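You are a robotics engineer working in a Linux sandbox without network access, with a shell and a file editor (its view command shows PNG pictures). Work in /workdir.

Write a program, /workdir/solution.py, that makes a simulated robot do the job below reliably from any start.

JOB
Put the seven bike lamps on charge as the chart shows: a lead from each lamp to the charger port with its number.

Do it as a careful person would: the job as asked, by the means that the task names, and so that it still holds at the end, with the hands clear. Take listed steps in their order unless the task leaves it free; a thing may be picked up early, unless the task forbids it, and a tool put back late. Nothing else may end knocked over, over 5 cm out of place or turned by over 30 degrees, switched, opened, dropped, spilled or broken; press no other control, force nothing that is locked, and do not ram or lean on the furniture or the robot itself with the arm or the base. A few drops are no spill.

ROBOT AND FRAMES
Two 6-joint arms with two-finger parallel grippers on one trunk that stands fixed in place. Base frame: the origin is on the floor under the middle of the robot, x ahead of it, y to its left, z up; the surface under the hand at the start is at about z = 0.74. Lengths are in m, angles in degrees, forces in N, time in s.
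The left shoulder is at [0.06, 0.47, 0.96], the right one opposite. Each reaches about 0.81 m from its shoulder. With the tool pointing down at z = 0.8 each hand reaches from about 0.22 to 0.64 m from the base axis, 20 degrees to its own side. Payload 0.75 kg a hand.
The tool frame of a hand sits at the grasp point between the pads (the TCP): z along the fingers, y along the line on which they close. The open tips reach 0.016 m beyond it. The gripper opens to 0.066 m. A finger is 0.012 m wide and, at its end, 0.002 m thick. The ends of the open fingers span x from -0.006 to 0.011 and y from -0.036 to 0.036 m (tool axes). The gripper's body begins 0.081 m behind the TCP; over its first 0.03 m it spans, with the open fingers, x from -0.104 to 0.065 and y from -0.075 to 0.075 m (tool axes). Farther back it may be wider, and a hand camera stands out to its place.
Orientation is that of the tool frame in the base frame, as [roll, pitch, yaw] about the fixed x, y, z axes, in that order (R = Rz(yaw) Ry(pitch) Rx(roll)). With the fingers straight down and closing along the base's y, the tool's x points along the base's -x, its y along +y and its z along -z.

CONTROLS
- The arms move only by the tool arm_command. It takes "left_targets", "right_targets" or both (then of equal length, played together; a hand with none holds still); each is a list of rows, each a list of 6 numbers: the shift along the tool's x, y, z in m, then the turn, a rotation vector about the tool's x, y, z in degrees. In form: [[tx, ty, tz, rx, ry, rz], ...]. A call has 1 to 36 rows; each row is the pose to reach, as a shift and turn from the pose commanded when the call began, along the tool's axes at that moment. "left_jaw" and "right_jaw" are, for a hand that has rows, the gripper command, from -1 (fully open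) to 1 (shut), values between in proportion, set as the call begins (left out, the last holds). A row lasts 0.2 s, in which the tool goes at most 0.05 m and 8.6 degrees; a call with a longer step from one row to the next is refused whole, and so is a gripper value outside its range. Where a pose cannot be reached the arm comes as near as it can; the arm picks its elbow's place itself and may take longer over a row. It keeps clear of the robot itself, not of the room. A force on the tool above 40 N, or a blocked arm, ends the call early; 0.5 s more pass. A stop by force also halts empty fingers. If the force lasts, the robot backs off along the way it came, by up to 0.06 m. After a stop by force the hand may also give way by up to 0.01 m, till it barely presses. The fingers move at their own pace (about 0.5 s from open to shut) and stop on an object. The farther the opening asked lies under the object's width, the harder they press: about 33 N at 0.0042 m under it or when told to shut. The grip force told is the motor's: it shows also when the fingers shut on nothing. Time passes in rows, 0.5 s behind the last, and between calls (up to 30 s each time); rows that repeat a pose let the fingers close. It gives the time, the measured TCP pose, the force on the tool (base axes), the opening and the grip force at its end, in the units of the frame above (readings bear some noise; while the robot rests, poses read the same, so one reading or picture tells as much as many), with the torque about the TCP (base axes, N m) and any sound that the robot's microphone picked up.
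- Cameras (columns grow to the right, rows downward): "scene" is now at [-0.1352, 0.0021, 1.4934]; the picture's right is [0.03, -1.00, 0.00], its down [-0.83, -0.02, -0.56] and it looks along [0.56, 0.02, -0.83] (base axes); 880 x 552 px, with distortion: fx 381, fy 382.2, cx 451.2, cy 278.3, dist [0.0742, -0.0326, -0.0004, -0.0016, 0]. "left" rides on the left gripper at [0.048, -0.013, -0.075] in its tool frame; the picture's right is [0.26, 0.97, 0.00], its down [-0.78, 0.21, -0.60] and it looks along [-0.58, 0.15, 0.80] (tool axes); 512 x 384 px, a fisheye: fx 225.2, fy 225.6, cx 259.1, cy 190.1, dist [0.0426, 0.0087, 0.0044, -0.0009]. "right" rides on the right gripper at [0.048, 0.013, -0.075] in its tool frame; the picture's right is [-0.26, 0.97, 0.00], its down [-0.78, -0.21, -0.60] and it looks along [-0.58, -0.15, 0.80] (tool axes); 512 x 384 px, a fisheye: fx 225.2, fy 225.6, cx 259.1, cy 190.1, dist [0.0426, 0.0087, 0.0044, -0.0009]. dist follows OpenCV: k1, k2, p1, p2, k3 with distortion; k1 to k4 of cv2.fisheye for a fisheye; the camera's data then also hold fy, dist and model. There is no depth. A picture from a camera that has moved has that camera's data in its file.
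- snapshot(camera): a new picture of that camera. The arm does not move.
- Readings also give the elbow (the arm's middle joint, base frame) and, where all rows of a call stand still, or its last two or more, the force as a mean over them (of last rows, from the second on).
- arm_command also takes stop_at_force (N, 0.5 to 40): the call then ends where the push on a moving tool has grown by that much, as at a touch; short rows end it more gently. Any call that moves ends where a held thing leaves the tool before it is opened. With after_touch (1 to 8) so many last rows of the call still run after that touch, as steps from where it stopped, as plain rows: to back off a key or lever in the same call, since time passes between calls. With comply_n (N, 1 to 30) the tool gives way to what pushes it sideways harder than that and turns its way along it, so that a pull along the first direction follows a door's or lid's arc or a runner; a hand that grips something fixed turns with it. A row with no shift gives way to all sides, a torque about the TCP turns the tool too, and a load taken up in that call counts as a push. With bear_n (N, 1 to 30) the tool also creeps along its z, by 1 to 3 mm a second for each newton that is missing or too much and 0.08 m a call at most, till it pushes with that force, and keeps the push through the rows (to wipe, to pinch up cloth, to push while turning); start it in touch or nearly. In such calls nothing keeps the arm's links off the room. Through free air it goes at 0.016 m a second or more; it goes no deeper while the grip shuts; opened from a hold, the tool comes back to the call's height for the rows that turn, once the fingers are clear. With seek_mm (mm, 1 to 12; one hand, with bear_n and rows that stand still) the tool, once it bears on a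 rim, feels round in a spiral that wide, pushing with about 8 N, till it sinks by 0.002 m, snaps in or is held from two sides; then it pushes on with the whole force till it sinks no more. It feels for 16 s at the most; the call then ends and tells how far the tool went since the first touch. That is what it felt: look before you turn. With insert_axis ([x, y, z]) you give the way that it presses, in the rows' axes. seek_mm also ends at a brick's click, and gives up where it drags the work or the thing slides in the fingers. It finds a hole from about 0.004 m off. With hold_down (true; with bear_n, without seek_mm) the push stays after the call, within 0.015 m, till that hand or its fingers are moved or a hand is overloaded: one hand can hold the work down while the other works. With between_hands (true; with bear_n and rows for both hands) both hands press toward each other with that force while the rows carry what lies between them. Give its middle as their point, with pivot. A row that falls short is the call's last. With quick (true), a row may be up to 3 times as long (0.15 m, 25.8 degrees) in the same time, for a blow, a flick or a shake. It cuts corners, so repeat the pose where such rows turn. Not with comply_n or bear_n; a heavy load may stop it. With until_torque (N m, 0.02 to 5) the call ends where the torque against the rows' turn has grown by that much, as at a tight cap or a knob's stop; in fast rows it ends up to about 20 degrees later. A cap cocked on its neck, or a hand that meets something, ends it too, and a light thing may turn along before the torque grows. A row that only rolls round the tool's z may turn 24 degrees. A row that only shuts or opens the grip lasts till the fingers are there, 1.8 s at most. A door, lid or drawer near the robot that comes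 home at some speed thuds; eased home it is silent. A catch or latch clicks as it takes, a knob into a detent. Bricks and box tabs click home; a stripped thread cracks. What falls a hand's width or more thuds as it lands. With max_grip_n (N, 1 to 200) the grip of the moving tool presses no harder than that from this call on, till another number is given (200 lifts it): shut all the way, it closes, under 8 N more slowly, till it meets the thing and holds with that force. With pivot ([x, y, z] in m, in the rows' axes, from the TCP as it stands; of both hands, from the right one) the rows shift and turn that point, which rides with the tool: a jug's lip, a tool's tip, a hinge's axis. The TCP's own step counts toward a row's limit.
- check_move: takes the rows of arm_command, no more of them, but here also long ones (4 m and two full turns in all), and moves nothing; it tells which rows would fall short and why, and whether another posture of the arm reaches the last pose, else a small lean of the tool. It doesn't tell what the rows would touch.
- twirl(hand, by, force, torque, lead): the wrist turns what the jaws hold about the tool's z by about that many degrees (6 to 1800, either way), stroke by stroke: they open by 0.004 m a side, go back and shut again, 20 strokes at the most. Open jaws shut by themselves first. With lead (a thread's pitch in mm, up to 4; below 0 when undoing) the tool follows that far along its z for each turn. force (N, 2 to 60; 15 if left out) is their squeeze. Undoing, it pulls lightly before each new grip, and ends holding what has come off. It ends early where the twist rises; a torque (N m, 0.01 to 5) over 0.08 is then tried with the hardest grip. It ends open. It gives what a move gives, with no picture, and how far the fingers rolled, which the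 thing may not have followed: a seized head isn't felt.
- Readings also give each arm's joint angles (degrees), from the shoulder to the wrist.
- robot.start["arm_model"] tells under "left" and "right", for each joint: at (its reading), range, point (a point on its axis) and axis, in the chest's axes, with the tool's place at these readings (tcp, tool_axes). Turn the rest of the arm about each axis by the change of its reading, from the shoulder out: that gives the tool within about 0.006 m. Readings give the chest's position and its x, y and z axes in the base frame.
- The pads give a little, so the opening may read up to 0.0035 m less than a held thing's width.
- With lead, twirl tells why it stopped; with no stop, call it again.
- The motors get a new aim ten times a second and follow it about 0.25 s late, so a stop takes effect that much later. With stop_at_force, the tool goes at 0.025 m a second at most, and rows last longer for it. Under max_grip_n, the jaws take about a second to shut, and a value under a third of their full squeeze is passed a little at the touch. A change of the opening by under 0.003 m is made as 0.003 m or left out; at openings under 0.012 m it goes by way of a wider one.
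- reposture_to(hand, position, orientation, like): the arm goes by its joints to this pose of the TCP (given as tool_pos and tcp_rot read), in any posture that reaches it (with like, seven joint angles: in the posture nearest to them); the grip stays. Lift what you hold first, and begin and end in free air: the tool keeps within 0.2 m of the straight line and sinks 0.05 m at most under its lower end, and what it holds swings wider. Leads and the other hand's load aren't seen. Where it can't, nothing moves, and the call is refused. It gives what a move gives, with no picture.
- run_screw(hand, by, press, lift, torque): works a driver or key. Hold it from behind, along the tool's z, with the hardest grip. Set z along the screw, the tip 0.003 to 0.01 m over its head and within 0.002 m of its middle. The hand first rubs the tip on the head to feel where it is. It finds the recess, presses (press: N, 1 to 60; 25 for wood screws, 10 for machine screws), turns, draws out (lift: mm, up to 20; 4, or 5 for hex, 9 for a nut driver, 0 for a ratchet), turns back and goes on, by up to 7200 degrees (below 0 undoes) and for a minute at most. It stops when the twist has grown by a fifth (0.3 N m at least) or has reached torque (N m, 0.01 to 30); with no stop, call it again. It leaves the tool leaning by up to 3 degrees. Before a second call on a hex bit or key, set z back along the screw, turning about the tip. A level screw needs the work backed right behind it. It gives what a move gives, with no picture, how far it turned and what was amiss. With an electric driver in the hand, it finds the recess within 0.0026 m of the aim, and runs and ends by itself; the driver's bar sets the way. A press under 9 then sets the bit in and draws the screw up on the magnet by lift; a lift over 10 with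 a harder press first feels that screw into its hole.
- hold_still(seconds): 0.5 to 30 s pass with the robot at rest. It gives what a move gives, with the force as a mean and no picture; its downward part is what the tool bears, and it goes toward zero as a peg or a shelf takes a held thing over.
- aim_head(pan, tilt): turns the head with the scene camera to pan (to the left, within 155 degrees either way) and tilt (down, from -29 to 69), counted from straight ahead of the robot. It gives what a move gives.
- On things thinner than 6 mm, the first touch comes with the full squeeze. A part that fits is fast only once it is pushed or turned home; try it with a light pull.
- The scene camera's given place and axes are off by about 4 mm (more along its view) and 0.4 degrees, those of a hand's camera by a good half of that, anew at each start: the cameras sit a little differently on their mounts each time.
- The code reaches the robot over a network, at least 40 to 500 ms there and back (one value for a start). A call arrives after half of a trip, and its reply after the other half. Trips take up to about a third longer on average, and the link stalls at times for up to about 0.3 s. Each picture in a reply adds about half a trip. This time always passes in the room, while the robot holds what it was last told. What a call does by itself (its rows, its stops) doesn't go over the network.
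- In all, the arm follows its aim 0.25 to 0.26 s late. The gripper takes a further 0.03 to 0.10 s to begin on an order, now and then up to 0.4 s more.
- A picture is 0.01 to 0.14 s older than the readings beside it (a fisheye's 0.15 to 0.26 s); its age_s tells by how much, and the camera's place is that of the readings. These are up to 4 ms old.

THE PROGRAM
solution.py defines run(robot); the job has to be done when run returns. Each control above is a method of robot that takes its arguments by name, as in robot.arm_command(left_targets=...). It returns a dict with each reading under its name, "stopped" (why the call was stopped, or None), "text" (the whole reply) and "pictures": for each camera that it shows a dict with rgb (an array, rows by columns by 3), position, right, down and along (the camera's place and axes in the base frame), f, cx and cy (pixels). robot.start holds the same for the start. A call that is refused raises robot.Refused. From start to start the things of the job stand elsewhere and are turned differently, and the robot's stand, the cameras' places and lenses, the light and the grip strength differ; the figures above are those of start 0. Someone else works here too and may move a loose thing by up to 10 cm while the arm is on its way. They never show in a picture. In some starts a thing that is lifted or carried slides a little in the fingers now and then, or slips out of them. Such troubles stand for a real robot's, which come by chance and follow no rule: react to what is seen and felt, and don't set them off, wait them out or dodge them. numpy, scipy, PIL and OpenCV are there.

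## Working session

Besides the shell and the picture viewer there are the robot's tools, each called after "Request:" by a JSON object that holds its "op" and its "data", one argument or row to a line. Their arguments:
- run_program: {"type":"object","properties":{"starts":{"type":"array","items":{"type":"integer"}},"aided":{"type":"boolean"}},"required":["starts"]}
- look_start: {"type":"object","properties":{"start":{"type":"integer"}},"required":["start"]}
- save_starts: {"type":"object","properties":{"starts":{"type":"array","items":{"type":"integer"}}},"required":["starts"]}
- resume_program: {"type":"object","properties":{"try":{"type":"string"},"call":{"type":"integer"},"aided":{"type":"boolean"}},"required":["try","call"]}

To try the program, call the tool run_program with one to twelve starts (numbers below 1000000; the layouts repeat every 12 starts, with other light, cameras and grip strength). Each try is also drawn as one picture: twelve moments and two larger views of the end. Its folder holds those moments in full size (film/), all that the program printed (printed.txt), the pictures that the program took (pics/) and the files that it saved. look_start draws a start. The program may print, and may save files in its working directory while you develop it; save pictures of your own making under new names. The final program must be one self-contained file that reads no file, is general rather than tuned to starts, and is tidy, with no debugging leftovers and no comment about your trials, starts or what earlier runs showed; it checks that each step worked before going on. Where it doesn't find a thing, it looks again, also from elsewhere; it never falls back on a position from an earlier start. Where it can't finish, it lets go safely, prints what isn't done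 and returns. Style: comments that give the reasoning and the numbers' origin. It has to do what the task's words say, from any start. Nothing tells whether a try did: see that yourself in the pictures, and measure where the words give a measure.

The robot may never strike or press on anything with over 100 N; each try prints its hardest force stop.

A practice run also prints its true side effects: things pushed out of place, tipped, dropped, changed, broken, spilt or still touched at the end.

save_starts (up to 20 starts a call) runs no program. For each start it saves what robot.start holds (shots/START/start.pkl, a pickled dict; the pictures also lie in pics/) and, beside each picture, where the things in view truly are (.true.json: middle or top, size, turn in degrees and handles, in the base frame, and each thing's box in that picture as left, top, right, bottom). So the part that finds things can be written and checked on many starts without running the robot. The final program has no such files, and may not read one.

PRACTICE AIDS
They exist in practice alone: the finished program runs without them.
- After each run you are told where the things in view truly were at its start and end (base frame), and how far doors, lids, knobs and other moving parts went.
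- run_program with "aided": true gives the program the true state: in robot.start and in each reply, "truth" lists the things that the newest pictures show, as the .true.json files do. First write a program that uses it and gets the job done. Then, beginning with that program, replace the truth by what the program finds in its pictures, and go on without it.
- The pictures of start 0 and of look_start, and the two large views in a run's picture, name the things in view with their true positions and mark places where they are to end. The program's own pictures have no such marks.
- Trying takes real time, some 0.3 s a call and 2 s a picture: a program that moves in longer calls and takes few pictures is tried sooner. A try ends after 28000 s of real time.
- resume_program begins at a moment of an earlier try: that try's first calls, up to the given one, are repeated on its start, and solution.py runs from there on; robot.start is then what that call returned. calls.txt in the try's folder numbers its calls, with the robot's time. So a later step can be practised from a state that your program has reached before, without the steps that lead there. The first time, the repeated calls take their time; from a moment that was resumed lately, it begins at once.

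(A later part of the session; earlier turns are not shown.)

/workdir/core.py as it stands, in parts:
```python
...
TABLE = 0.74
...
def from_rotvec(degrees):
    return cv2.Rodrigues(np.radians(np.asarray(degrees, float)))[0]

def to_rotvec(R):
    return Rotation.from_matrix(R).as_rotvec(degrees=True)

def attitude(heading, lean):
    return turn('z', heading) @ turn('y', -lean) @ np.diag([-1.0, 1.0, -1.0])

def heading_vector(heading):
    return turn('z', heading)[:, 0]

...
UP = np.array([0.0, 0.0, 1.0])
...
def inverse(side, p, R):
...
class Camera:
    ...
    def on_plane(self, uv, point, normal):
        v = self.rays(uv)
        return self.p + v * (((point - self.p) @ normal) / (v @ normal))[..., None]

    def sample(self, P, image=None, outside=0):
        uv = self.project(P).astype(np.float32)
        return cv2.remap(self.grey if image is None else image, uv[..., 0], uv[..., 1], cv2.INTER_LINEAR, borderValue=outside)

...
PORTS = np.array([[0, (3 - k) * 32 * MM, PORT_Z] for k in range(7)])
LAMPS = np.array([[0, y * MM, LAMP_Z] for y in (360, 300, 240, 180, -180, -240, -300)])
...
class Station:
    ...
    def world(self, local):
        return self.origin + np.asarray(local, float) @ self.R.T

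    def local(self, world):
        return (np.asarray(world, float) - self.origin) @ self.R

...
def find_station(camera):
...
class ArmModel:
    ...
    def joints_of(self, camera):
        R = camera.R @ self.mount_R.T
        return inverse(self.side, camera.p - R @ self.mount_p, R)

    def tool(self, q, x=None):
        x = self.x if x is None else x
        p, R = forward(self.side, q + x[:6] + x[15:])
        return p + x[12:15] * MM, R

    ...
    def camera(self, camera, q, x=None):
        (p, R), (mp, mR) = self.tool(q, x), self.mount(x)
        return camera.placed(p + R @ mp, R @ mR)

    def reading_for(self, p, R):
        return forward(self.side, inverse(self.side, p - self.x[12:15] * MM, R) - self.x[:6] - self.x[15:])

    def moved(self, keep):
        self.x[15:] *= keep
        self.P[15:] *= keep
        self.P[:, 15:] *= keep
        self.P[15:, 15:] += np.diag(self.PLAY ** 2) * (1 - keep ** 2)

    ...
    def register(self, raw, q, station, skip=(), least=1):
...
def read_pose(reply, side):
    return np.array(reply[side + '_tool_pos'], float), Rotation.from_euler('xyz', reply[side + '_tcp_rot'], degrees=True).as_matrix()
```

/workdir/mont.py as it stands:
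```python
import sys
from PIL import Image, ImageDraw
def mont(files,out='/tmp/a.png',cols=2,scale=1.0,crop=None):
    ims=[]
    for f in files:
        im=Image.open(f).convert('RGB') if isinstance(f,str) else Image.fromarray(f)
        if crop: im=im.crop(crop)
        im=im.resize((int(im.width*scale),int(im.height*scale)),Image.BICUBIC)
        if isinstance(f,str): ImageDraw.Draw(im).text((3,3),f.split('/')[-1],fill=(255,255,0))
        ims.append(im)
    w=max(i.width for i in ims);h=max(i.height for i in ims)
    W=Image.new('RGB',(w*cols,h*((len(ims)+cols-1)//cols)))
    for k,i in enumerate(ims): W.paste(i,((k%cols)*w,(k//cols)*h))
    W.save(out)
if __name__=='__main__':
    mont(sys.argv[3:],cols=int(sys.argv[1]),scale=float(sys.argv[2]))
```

```bash
cd /workdir; cat > dev.py <<'EOF'
"""Development only: records every call and reply, and can replay an earlier record up to a call."""
import pickle, time
class Stop(BaseException): pass
def load(path):
    out=[]
    with open(path+'/rec.pkl','rb') as f:
        while True:
            try: out.append(pickle.load(f))
            except Exception: return out
class Refused(Exception): pass
class Recorder:
    def __init__(s,robot,replay=None,upto=10**9,save=True):
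        s.robot=robot; s.old=load(replay) if replay else None; s.upto=upto if replay else 0; s.n=0; s.k=0
        s.Refused=robot.Refused if robot else Refused
        s.start=s.old[0][2] if replay else robot.start
        s.f=open('rec.pkl','wb') if save else None; s.put(('start',{},s.start,0))
    def put(s,e):
        if s.f: pickle.dump(e,s.f); s.f.flush()
    def __getattr__(s,name):
        def call(**k):
            if s.n<s.upto:
                s.k+=1
                if s.k>=len(s.old): raise Stop()
                e=s.old[s.k]
                if e[0]!=name: print('REPLAY MISMATCH',s.k,name,e[0]); raise Stop()
                s.put(e); s.n+=1
                if isinstance(e[2],str): raise s.Refused(e[2])
                return e[2]
            if s.robot is None: raise Stop()
            t=time.time(); s.n+=1
            try: r=getattr(s.robot,name)(**k)
            except s.Refused as x:
                s.put((name,k,str(x),0)); raise
            s.put((name,k,r,time.time()-t)); return r
        return call
EOF
cat > exp.py <<'EOF'
from core import *
np.set_printoptions(precision=1,suppress=True,linewidth=190)
class H:
    def __init__(s,robot,side,station):
        s.robot,s.side,s.st=robot,side,station; s.m=ArmModel(side,robot.start); s.cmd=read_pose(robot.start,side); s.last=robot.start; s.skip=set()
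    def q(s): return inverse(s.side,*read_pose(s.last,s.side))
    def pose(s): return s.m.tool(s.q())
    def rows(s,path,step=0.04,hold=0):
        p0,R0=s.cmd; rows=[]; pa,Ra=p0,R0
        for p,R in path:
            rv=to_rotvec(Ra.T@R); n=int(max(1,np.ceil(np.linalg.norm(p-pa)/step),np.ceil(np.linalg.norm(rv)/8)))
            for i in range(1,n+1): rows.append([float(v) for v in np.r_[R0.T@(pa+(p-pa)*i/n-p0),to_rotvec(R0.T@Ra@from_rotvec(rv*i/n))]])
            pa,Ra=p,R
        s.cmd=path[-1]
        return rows+[rows[-1]]*hold
    def raw(s,path,step=0.04,hold=0,gap=None,**k):
        if gap is not None: k[s.side+'_jaw']=float(1-gap/0.033)
        q=s.q(); s.last=s.robot.arm_command(**{s.side+'_targets':s.rows(path,step,hold)},**k)
        s.m.moved(np.exp(-np.abs(s.q()-q).max()/25)*0.9)
        if s.last['stopped']: print('STOP',s.last['stopped'])
        return s.last
    def go(s,*path,**k): return s.raw([s.m.reading_for(np.array(p,float),R) for p,R in path],**k)
    def look(s,least=1):
        r=s.robot.snapshot(camera=s.side); s.truth=r.get('truth'); c=Camera(r['pictures'][s.side]); q=s.m.joints_of(c)
        s.marks=s.m.register(c,q,s.st,s.skip,least); s.cam=s.m.camera(c,q); s.at=s.m.tool(q); return s.cam
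    def f(s): return np.array(s.last[s.side+'_wrist_force'])
def calibrate(h,gaps=(0,0,0,0)):
    sg=1 if h.side=='left' else -1; st=h.st; n=0
    for (x,y,z,hd,ln),g in zip(((-.06,.13,.09,-10,42),(-.07,.22,.07,-35,25),(-.08,.06,.06,0,32),(-.10,.26,.12,10,20)),gaps):
        h.go((st.world([x,sg*y,z]),attitude(sg*hd,ln)),gap=g,hold=1); h.look(least=9 if not n else 3); n+=len(h.marks); print('cal',h.robot.n,len(h.marks),h.m.x[:15])
def plug_near(h,p,name):
    T=[t for t in h.truth if t['name']==name]; t=min(T,key=lambda t:np.linalg.norm(np.array(t['centre'])[:2]-p[:2])); return np.array(t['centre']),t['yaw']+90,t
PAD=np.array([0,0,0.011])
def grasp(h,c,hd,name,lean,width):
    R=attitude(hd,lean); d=heading_vector(hd); g=np.r_[c[:2],TABLE+0.0055]-d*0.003-R@PAD
    h.go((g+UP*0.07-d*0.03,R),(g+UP*0.025-d*0.005,R),gap=width+0.016,hold=1); h.look()
    e=h.at[0]-(g+UP*0.025-d*0.005); print('hover',h.robot.n,e*1000,h.marks)
    h.go((g-UP*0.005,R),step=0.012,hold=1); h.look(); print('down',h.robot.n,(h.at[0]-g)*1000,h.f(),h.marks)
    h.raw([h.cmd],gap=0,hold=3); h.look(); c2,hd2,t=plug_near(h,c,name); print('shut',h.robot.n,(h.at[0]-g)*1000,h.last[h.side+'_finger_gap'],h.last[h.side+'_grip_force'],t,h.marks)
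    c2[2]=TABLE+t['size'][1]/2
    p,Rt=h.at; tip=Rt.T@(c2+heading_vector(hd2)*t['size'][2]/2-p); ax=Rt.T@heading_vector(hd2); print('tip',tip*1000,ax*100); tip[1]=0
    h.go((g+UP*0.05,R),hold=1); h.look(); print('lift',h.robot.n,plug_near(h,c,name)[2])
    return tip,np.degrees(np.arctan2(ax[2],-ax[0]))
def standoff(h,tip,lean,sock,dist=0.012,n=3):
    R=attitude(h.st.heading,lean); T=h.st.world(sock); d=h.st.inward; corr=np.zeros(3)
    for i in range(n):
        goal=T-d*dist-R@tip
        path=[(goal+corr-d*0.02+UP*0.012,R),(goal+corr,R)]
        if i==0: path.insert(0,(goal-d*0.04+UP*0.03,R))
        h.go(*path,hold=1,step=0.025); h.look(); e=h.at[0]+h.at[1]@tip-(T-d*dist); print('standoff',h.robot.n,e*1000,to_rotvec(h.at[1]@R.T),h.marks); corr=corr-e
    return goal+corr,R
EOF
cat > solution.py <<'EOF'
import sys; sys.path.insert(0,'/workdir')
from exp import *; import dev
def run(robot):
    robot=dev.Recorder(robot)
    st,_=find_station(Camera(robot.start['pictures']['scene']))
    L,Rr=H(robot,'left',st),H(robot,'right',st)
    Rr.go(([0.33,-0.35,0.95],attitude(0,0)))
    calibrate(L,(0,0.02,0.04,0.066))
    T=robot.start['truth']
    wide=[t for t in T if t['name']=='wide flat plug'][1]; rnd=[t for t in T if t['name']=='round plug'][1]
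    tip,ln=grasp(L,np.array(wide['centre']),wide['yaw']+90,'wide flat plug',18,0.018); print(ln)
    goal,R=standoff(L,tip,ln,PORTS[1]); d=st.inward
    for k in range(6):
        L.go((goal+d*(0.008+0.005*k),R),hold=1); L.look(); print('push',robot.n,st.local(L.at[0]+L.at[1]@tip)*1000-PORTS[1]*1000,L.f(),L.last['text'].count('sound'),[l for l in L.last['text'].split('\n') if 'sound' in l or 'click' in l],plug_near(L,st.world(PORTS[1]),'wide flat plug')[2]['centre'])
    L.raw([L.cmd],gap=0.028,hold=2); L.look()
    L.go((goal+UP*0.03,R),(goal+UP*0.08,R)); L.look(); L.skip={1}
    c,hd,t=plug_near(L,np.array(rnd['centre']),'round plug'); print(t)
    tip,ln=grasp(L,c,hd,'round plug',8,0.012); print(ln)
    goal,R=standoff(L,tip,ln,LAMPS[2])
    for k in range(6):
        L.go((goal+d*(0.008+0.005*k),R),hold=1); L.look(); print('push',robot.n,st.local(L.at[0]+L.at[1]@tip)*1000-LAMPS[2]*1000,L.f(),[l for l in L.last['text'].split('\n') if 'sound' in l or 'click' in l],plug_near(L,st.world(LAMPS[2]),'round plug')[2]['centre'])
    L.raw([L.cmd],gap=0.028,hold=2); L.look()
    L.go((goal+UP*0.03,R),(goal+UP*0.08,R)); L.look()
EOF
```

```text
(no output)
```

Request:
{"op": "run_program", "data": {
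  "starts": [14,10],
  "aided": true
}}

```text
start 14: the program ran to its end; ended at 70 s after 69 calls; force stops 0; side effects: none; picture: runs/006_start14/film.png
truly, at the start (base frame, m): black charging lead middle [0.346, 0.333, 0.742]; wide flat plug middle [0.454, 0.383, 0.745], turned -75.0 degrees; round plug middle [0.464, 0.343, 0.746], turned -75.0 degrees; black charging lead middle [0.333, 0.117, 0.742]; wide flat plug middle [0.451, 0.129, 0.745], turned -94.0 degrees; round plug middle [0.448, 0.087, 0.746], turned -94.0 degrees; black charging lead middle [0.329, -0.007, 0.742]; wide flat plug middle [0.436, 0.046, 0.745], turned -74.0 degrees; round plug middle [0.447, 0.005, 0.746], turned -74.0 degrees; black charging lead middle [0.353, -0.225, 0.743]; wide flat plug middle [0.446, -0.151, 0.745], turned -61.0 degrees; round plug middle [0.467, -0.187, 0.746], turned -61.0 degrees; white charging lead middle [0.317, 0.247, 0.742]; wide flat plug middle [0.435, 0.239, 0.745], turned -104.0 degrees; small flat plug middle [0.424, 0.198, 0.744], turned -104.0 degrees; white charging lead middle [0.353, -0.089, 0.742]
truly, at the end (base frame, m): black charging lead middle [0.346, 0.333, 0.742]; wide flat plug middle [0.454, 0.383, 0.745], turned -75.0 degrees; round plug middle [0.464, 0.343, 0.746], turned -75.0 degrees; black charging lead middle [0.393, 0.192, 0.747]; wide flat plug middle [0.463, 0.084, 0.745], turned -146.0 degrees; round plug middle [0.498, 0.262, 0.748], turned -62.0 degrees; black charging lead middle [0.329, -0.007, 0.742]; wide flat plug middle [0.435, 0.046, 0.745], turned -73.0 degrees; round plug middle [0.447, 0.005, 0.746], turned -74.0 degrees; black charging lead middle [0.353, -0.225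, 0.743]; wide flat plug middle [0.446, -0.151, 0.745], turned -61.0 degrees; round plug middle [0.467, -0.187, 0.746], turned -61.0 degrees; white charging lead middle [0.317, 0.247, 0.742]; wide flat plug middle [0.435, 0.239, 0.745], turned -104.0 degrees; small flat plug middle [0.424, 0.198, 0.744], turned -104.0 degrees; white charging lead middle [0.353, -0.089, 0.742]
0.74, 0.75]} [np.int64(19), np.int64(5), np.int64(6), np.int64(7)]
tip [-24.8  -0.5  18.4] [-95.   -1.7  31.1]
lift 17 {'name': 'wide flat plug', 'centre': [0.448, 0.133, 0.786], 'size': [0.018, 0.01, 0.045], 'yaw': -95.0, 'tilt': 89, 'foot_top_z': [0.78, 0.791]}
18.14197796350726
standoff 19 [-1.  1.  3.] [-0.1 -0.1  0. ] [np.int64(6), np.int64(5), np.int64(19), np.int64(15), np.int64(7), np.int64(8), np.int64(1)]
standoff 21 [ 0.  -1.5 -0.6] [-0.2 -0.1 -0.1] [np.int64(19), np.int64(6), np.int64(5), np.int64(7), np.int64(8), np.int64(15)]
standoff 23 [-0.6 -0.7  0.3] [-0.1 -0.1 -0.2] [np.int64(8), np.int64(7), np.int64(6), np.int64(5), np.int64(15), np.int64(19)]
push 25 [-7.3 -2.9 -0.8] [-6.8  5.7  1.2] 0 [] [0.497, 0.068, 0.766]
push 27 [-7.1 -5.5 -2.6] [-9.7  6.1  2.2] 0 [] [0.497, 0.066, 0.764]
push 29 [-7.  -9.  -4.6] [-13.1   7.5   2.7] 0 [] [0.497, 0.062, 0.762]
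push 31 [ -6.9 -11.9  -6. ] [-14.    7.7   2.3] 0 [] [0.498, 0.06, 0.761]
push 33 [ -6.9 -15.5  -8. ] [-16.8   8.9   3. ] 0 [] [0.497, 0.056, 0.759]
push 35 [ -6.9 -17.4  -9. ] [-18.9   9.4   2.7] 0 [] [0.497, 0.054, 0.758]
{'name': 'round plug', 'centre': [0.462, 0.083, 0.746], 'size': [0.012, 0.011, 0.046], 'yaw': -61.0, 'tilt': 90, 'foot_top_z': [0.74, 0.752]}
hover 41 [-0.2  0.   3.6] [np.int64(18), np.int64(4), np.int64(0), np.int64(14)]
down 43 [-1.3 -1.6 -1.3] [-5.   3.7  3.1] [np.int64(0), np.int64(14)]
shut 45 [-0.2 -2.9 -1.2] 0.0106 32.7 {'name': 'round plug', 'centre': [0.462, 0.087, 0.746], 'size': [0.012, 0.011, 0.046], 'yaw': -60.0, 'tilt': 90, 'foot_top_z': [0.74, 0.752]} [np.int64(17), np.int64(3)]
tip [-29.4   6.4  13.9] [-99.    1.7  13.9]
lift 47 {'name': 'round plug', 'centre': [0.458, 0.092, 0.783], 'size': [0.012, 0.011, 0.046], 'yaw': -61.0, 'tilt': 90, 'foot_top_z': [0.778, 0.789]}
7.972330743557538
standoff 49 [-1.1 -1.2  1.5] [-0.3 -0.2  0. ] [np.int64(9), np.int64(0), np.int64(14)]
standoff 51 [-0.9  0.4  1. ] [-0.2 -0.1 -0. ] [np.int64(9), np.int64(0), np.int64(14)]
standoff 53 [-1.5 -0.4 -0.6] [-0.2 -0.1 -0. ] [np.int64(0), np.int64(14), np.int64(9)]
push 55 [-4.3 -1.6  0.6] [-5.1  3.4  1.3] [] [0.497, 0.247, 0.79]
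push 57 [-4.1 -2.5 -2.6] [-9.9  3.5  2.2] [] [0.497, 0.247, 0.787]
push 59 [-3.5 -3.3 -6.6] [-14.4   4.9   1. ] [] [0.498, 0.246, 0.785]
push 61 [ -2.6  -4.3 -10. ] [-16.8   5.6  -0.5] [] [0.498, 0.245, 0.783]
push 63 [ -1.   -6.2 -13.1] [-18.    4.2  -2.3] [] [0.499, 0.244, 0.781]
push 65 [12.8 -7.7 -5.1] [-11.7   3.5   0.6] [] [0.508, 0.241, 0.793]

start 10: the program ran to its end; ended at 65 s after 69 calls; force stops 0; side effects: none; picture: runs/006_start10/film.png
truly, at the start (base frame, m): black charging lead middle [0.308, 0.41, 0.742]; wide flat plug middle [0.419, 0.366, 0.745], turned -122.0 degrees; round plug middle [0.396, 0.33, 0.746], turned -122.0 degrees; black charging lead middle [0.323, 0.165, 0.742]; wide flat plug middle [0.44, 0.141, 0.745], turned -112.0 degrees; round plug middle [0.425, 0.102, 0.746], turned -112.0 degrees; black charging lead middle [0.283, 0.053, 0.742]; wide flat plug middle [0.41, 0.047, 0.745], turned -100.0 degrees; round plug middle [0.386, 0.018, 0.746], turned -93.0 degrees; black charging lead middle [0.311, -0.177, 0.742]; wide flat plug middle [0.426, -0.147, 0.745], turned -86.0 degrees; round plug middle [0.429, -0.189, 0.746], turned -86.0 degrees; white charging lead middle [0.349, 0.265, 0.742]; wide flat plug middle [0.465, 0.24, 0.745], turned -112.0 degrees; small flat plug middle [0.448, 0.201, 0.744], turned -112.0 degrees; white charging lead middle [0.342, -0.03, 0.742]
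truly, at the end (base frame, m): black charging lead middle [0.308, 0.41, 0.742]; wide flat plug middle [0.419, 0.366, 0.745], turned -122.0 degrees; round plug middle [0.396, 0.33, 0.746], turned -122.0 degrees; black charging lead middle [0.393, 0.192, 0.746]; wide flat plug middle [0.462, 0.085, 0.745], turned -141.0 degrees; round plug middle [0.501, 0.245, 0.783], turned -84.0 degrees; black charging lead middle [0.283, 0.052, 0.742]; wide flat plug middle [0.41, 0.047, 0.745], turned -99.0 degrees; round plug middle [0.386, 0.018, 0.746], turned -93.0 degrees; black charging lead middle [0.311, -0.177, 0.742]; wide flat plug middle [0.426, -0.147, 0.745], turned -86.0 degrees; round plug middle [0.429, -0.189, 0.746], turned -86.0 degrees; white charging lead middle [0.349, 0.265, 0.742]; wide flat plug middle [0.465, 0.24, 0.745], turned -112.0 degrees; small flat plug middle [0.448, 0.201, 0.744], turned -112.0 degrees; white charging lead middle [0.342, -0.03, 0.742]
 np.int64(12), np.int64(0), np.int64(8), np.int64(14)]
tip [-27.4  -4.   20.1] [-94.9   4.3  31.4]
lift 17 {'name': 'wide flat plug', 'centre': [0.436, 0.139, 0.784], 'size': [0.018, 0.01, 0.045], 'yaw': -110.0, 'tilt': 89, 'foot_top_z': [0.779, 0.79]}
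18.30635808216774
standoff 19 [1.1 1.4 1.7] [ 0.5 -0.1  0.1] [np.int64(15), np.int64(5), np.int64(6), np.int64(19), np.int64(8), np.int64(7), np.int64(1)]
standoff 21 [-1.8  0.8 -2. ] [ 0.6 -0.2  0. ] [np.int64(19), np.int64(1), np.int64(8), np.int64(7), np.int64(6), np.int64(5), np.int64(15)]
standoff 23 [0.5 0.8 0.5] [ 0.5 -0.3  0. ] [np.int64(15), np.int64(8), np.int64(7), np.int64(6), np.int64(5), np.int64(1), np.int64(19)]
push 25 [-8.  -2.8 -1. ] [-6.9  6.3  1.9] 0 [] [0.497, 0.072, 0.766]
push 27 [-8.  -5.8 -3. ] [-9.2  6.   2.1] 0 [] [0.497, 0.069, 0.764]
push 29 [-7.9 -9.1 -4.5] [-13.2   7.8   2. ] 0 [] [0.497, 0.065, 0.762]
push 31 [ -7.8 -12.3  -5.7] [-15.5   9.2   2.7] 0 [] [0.497, 0.062, 0.761]
push 33 [ -7.7 -16.5  -6.9] [-17.4   9.5   3. ] 0 [] [0.497, 0.059, 0.76]
push 35 [ -7.7 -19.5  -8.8] [-21.   12.1   3.7] 0 [] [0.497, 0.056, 0.758]
{'name': 'round plug', 'centre': [0.458, 0.092, 0.746], 'size': [0.012, 0.011, 0.046], 'yaw': -66.0, 'tilt': 90, 'foot_top_z': [0.74, 0.752]}
hover 41 [-0.6  1.3  3. ] [np.int64(18), np.int64(4), np.int64(14)]
down 43 [-2.7 -0.2 -0.5] [-7.5  6.8  6. ] [np.int64(14), np.int64(0)]
shut 45 [-0.9 -1.7 -0.7] 0.0101 33.3 {'name': 'round plug', 'centre': [0.458, 0.094, 0.746], 'size': [0.012, 0.011, 0.046], 'yaw': -66.0, 'tilt': 90, 'foot_top_z': [0.74, 0.752]} [np.int64(3), np.int64(17)]
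tip [-28.1   3.   14.4] [-99.    0.3  14.4]
lift 47 {'name': 'round plug', 'centre': [0.455, 0.099, 0.781], 'size': [0.012, 0.011, 0.046], 'yaw': -66.0, 'tilt': 89, 'foot_top_z': [0.775, 0.787]}
8.287277893142111
standoff 49 [-2.2  0.6  0.7] [0.1 0.  0. ] [np.int64(9), np.int64(0), np.int64(14)]
standoff 51 [0.2 0.3 0.6] [ 0.  -0.1 -0. ] [np.int64(0), np.int64(14), np.int64(9)]
standoff 53 [ 0.2 -0.4  0.4] [-0.  -0.2 -0.1] [np.int64(9), np.int64(14), np.int64(0)]
push 55 [-8.4 -2.5 -2. ] [-9.1  3.8  1.7] [] [0.497, 0.248, 0.788]
push 57 [-8.  -3.4 -5.9] [-12.9   5.4   0.7] [] [0.497, 0.248, 0.785]
push 59 [-7.5 -4.2 -8.5] [-15.8   6.5  -0.3] [] [0.498, 0.247, 0.784]
push 61 [ -6.6  -5.3 -11.6] [-18.1   5.3  -1.6] [] [0.498, 0.246, 0.782]
push 63 [ -0.5  -6.4 -12.2] [-17.    4.5  -3.5] [] [0.503, 0.246, 0.782]
push 65 [ -0.4  -6.5 -12.6] [-25.5   9.2   2.1] [] [0.503, 0.246, 0.782]
```

```bash
cd /workdir
python3 - <<'EOF'
import dev; from mont import mont
R=dev.load('runs/006_start14')
ims=[R[i][2]['pictures']['left']['rgb'] for i in (11,15,17,23,25,41,45,47,53)]
mont(ims,cols=3,crop=(110,30,400,290),scale=2.2)
EOF
```

```text
(no output)
```

View /tmp/a.png

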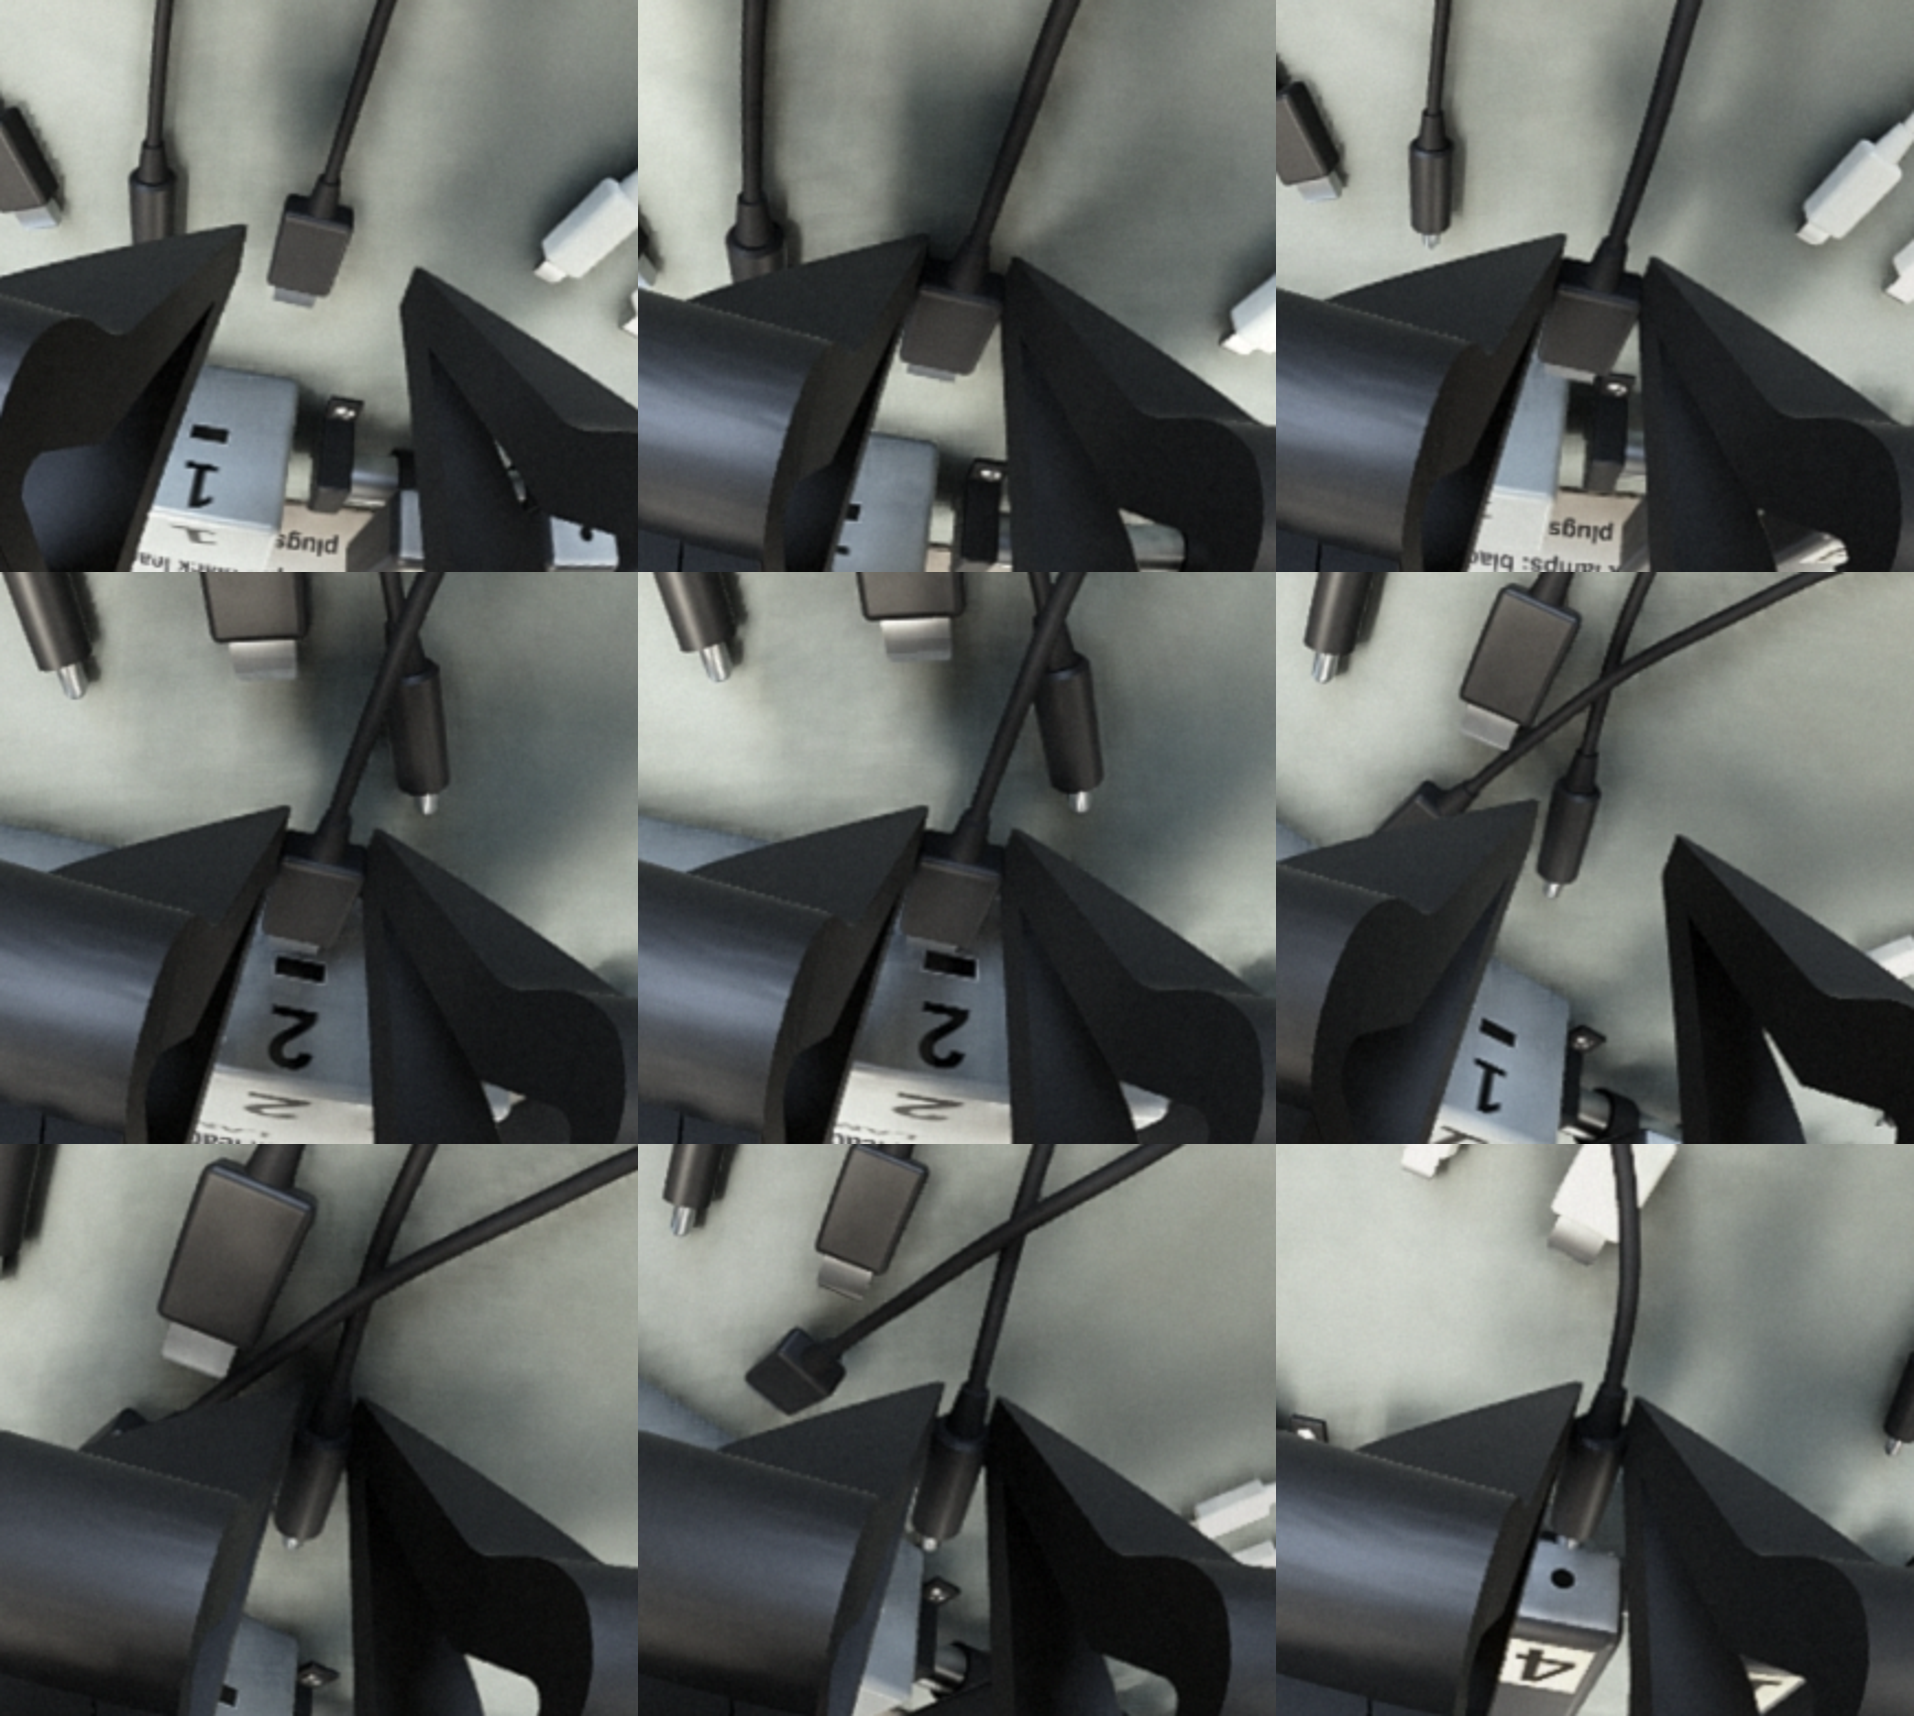

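```bash
cd /workdir; cat > t2.py <<'EOF'
from exp import *; import dev; from mont import mont
def replay(d,side='left'):
    R=dev.load(d); st,_=find_station(Camera(R[0][2]['pictures']['scene'])); m=ArmModel(side,R[0][2]); out={}; n=0; pq=None
    for i,e in enumerate(R):
        if e[0]=='snapshot' and side in e[2]['pictures']:
            c=Camera(e[2]['pictures'][side]); q=m.joints_of(c)
            if pq is not None: m.moved(np.exp(-np.abs(pq-q).max()/25)*0.9)
            pq=q; k=m.register(c,q,st,(),9 if not n else 1); n+=len(k); out[i]=(m.camera(c,q),m.tool(q),k,e[2].get('truth'))
    return st,m,out,R
if __name__=='__main__':
    st,m,out,R=replay('runs/006_start14'); ims=[]
    Z,Y=np.meshgrid(np.arange(0.075,-0.015,-0.0002),np.arange(0.21,0.03,-0.0002),indexing='ij')
    for i in (3,7):
        c=out[i][0]; im=c.sample(st.world(np.stack([0*Y,Y,Z],-1)),c.rgb)
        for z in range(-10,80,10): cv2.line(im,(0,(75-z)*5),(20,(75-z)*5),(255,0,0)); cv2.putText(im,str(z),(22,(75-z)*5),0,0.4,(255,0,0))
        ims.append(im)
    X,Y=np.meshgrid(np.arange(0.50,0.41,-0.0002),np.arange(0.19,0.01,-0.0002),indexing='ij')
    for i in (7,11):
        c=out[i][0]; ims.append(c.sample(np.stack([X,Y,0*X+0.745],-1),c.rgb)); print(c.p)
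    mont(ims,cols=2); print(st.origin)
EOF
python3 t2.py
```

```text
[0.4 0.1 0.8]
[0.4 0.1 0.8]
[0.5 0.  0.7]
```

View /tmp/a.png

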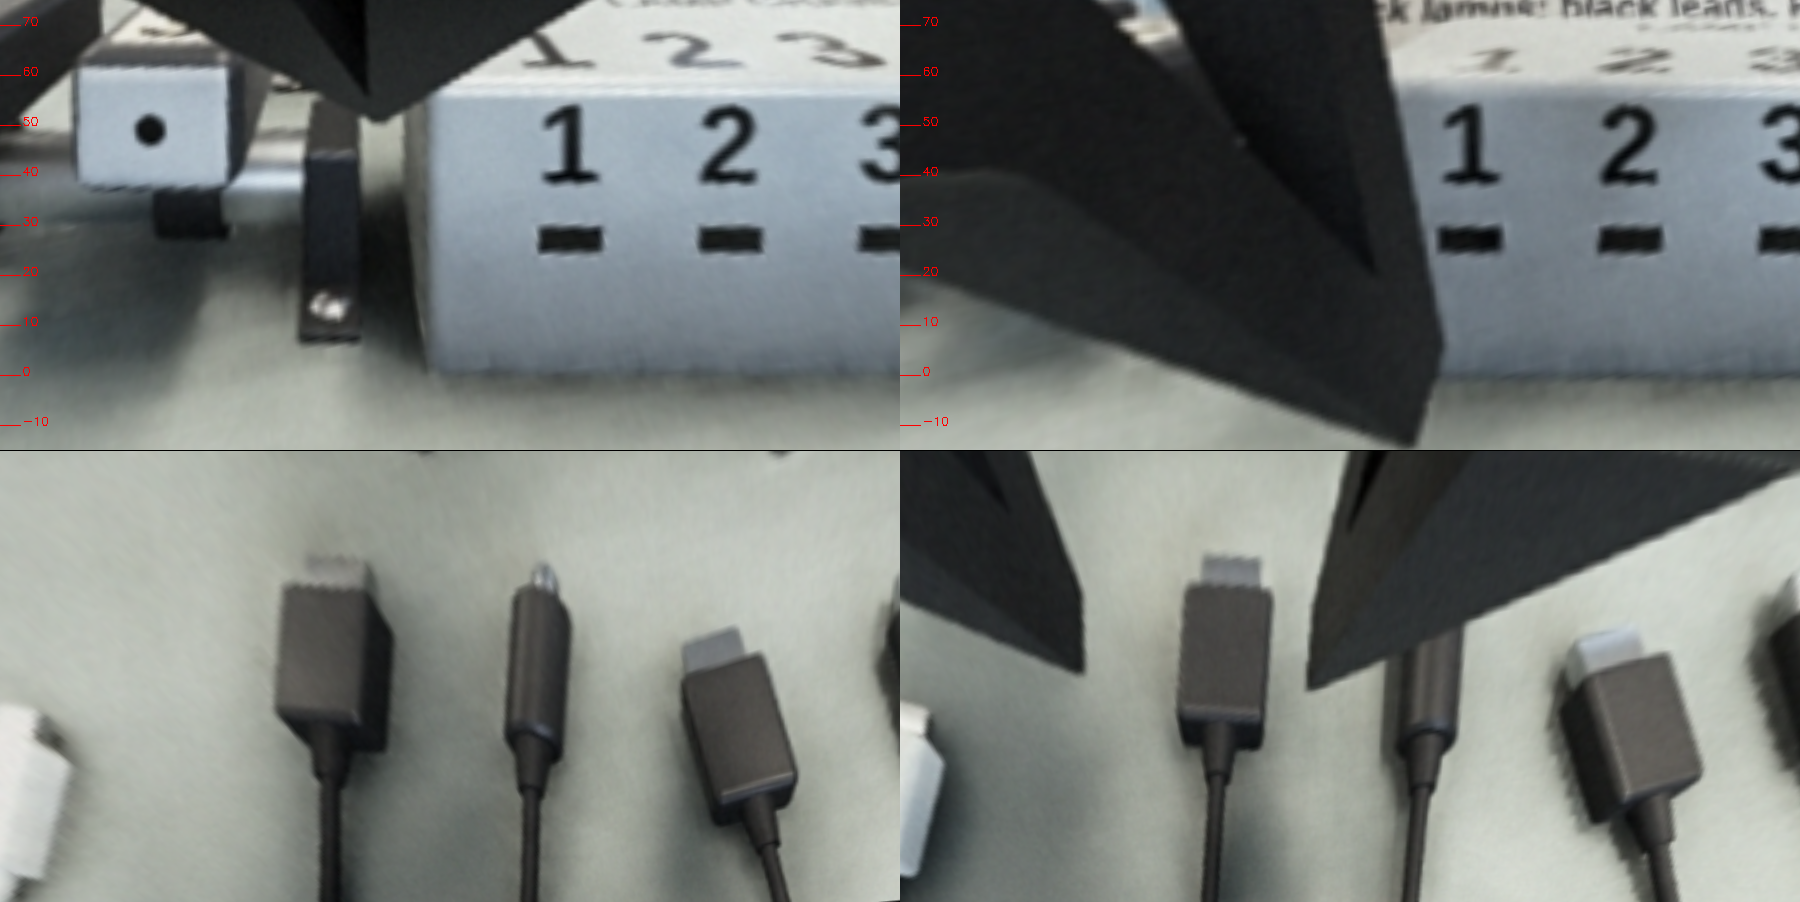

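```bash
cd /workdir; cat > t3.py <<'EOF'
from t2 import *
np.set_printoptions(precision=1)
st,m,out,R=replay('runs/006_start14')
px=np.array([110+(932-638)/2.2,30+379/2.2])
c,(p,Rt),k,T=out[15]; P=c.on_plane(px,np.array([0,0,0.7472]),UP); print(P*1000,c.p*1000,p*1000,[t for t in T if 'wide' in t['name']][1]); t=Rt.T@(P-p); print(t*1000)
for i in (19,21,23,25,27,29):
    c,(p,Rt),k,T=out[i]; print(i,st.local(p+Rt@t)*1000,st.local(p)*1000,[t['centre'] for t in T if 'wide' in t['name']][1],R[i-1][2]['left_wrist_force'],R[i-1][2]['left_tool_pos'])
print(st.origin*1000,m.x)
from mont import mont
mont([R[i][2]['pictures']['left']['rgb'] for i in (25,27,35,55,59,65)],cols=3,crop=(190,110,330,250),scale=4)
EOF
python3 t3.py
```

```text
[476.3 124.1 747.2] [377.1 120.1 809.7] [444.7 126.9 754.5] {'name': 'wide flat plug', 'centre': [0.452, 0.128, 0.745], 'size': [0.018, 0.01, 0.045], 'yaw': -95.0, 'tilt': 90, 'foot_top_z': [0.74, 0.75]}
[-27.9  -0.6  16.8]
19 [-10.9  62.6  32.2] [-42.6  63.2  39.5] [0.492, 0.073, 0.77] [-4.5, 3.8, 0.8] [0.4764, 0.0677, 0.7849]
21 [-10.   60.2  28.5] [-41.7  60.9  35.8] [0.493, 0.07, 0.766] [-3.8, 4.2, 1.0] [0.477, 0.0647, 0.7809]
23 [-10.7  60.9  29.4] [-42.4  61.6  36.7] [0.493, 0.07, 0.767] [-3.6, 5.0, 1.7] [0.4766, 0.0655, 0.7817]
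25 [-5.4 58.7 28.3] [-37.1  59.5  35.7] [0.497, 0.068, 0.766] [-6.8, 5.7, 1.2] [0.4818, 0.0635, 0.7805]
27 [-5.3 56.1 26.5] [-36.9  56.8  34.1] [0.497, 0.066, 0.764] [-9.7, 6.1, 2.2] [0.4817, 0.0609, 0.7789]
29 [-5.1 52.6 24.5] [-36.7  53.5  32.3] [0.497, 0.062, 0.762] [-13.1, 7.5, 2.7] [0.482, 0.0576, 0.7769]
[528.4   6.9 740. ] [ 1.2  0.2 -0.1 -2.   0.1  2.8 -0.7  1.6  3.6 -0.1 -0.1  0.   5.5 -3.8 -0.6 -0.  -0.   0.  -0.1 -0.   0.1]
```

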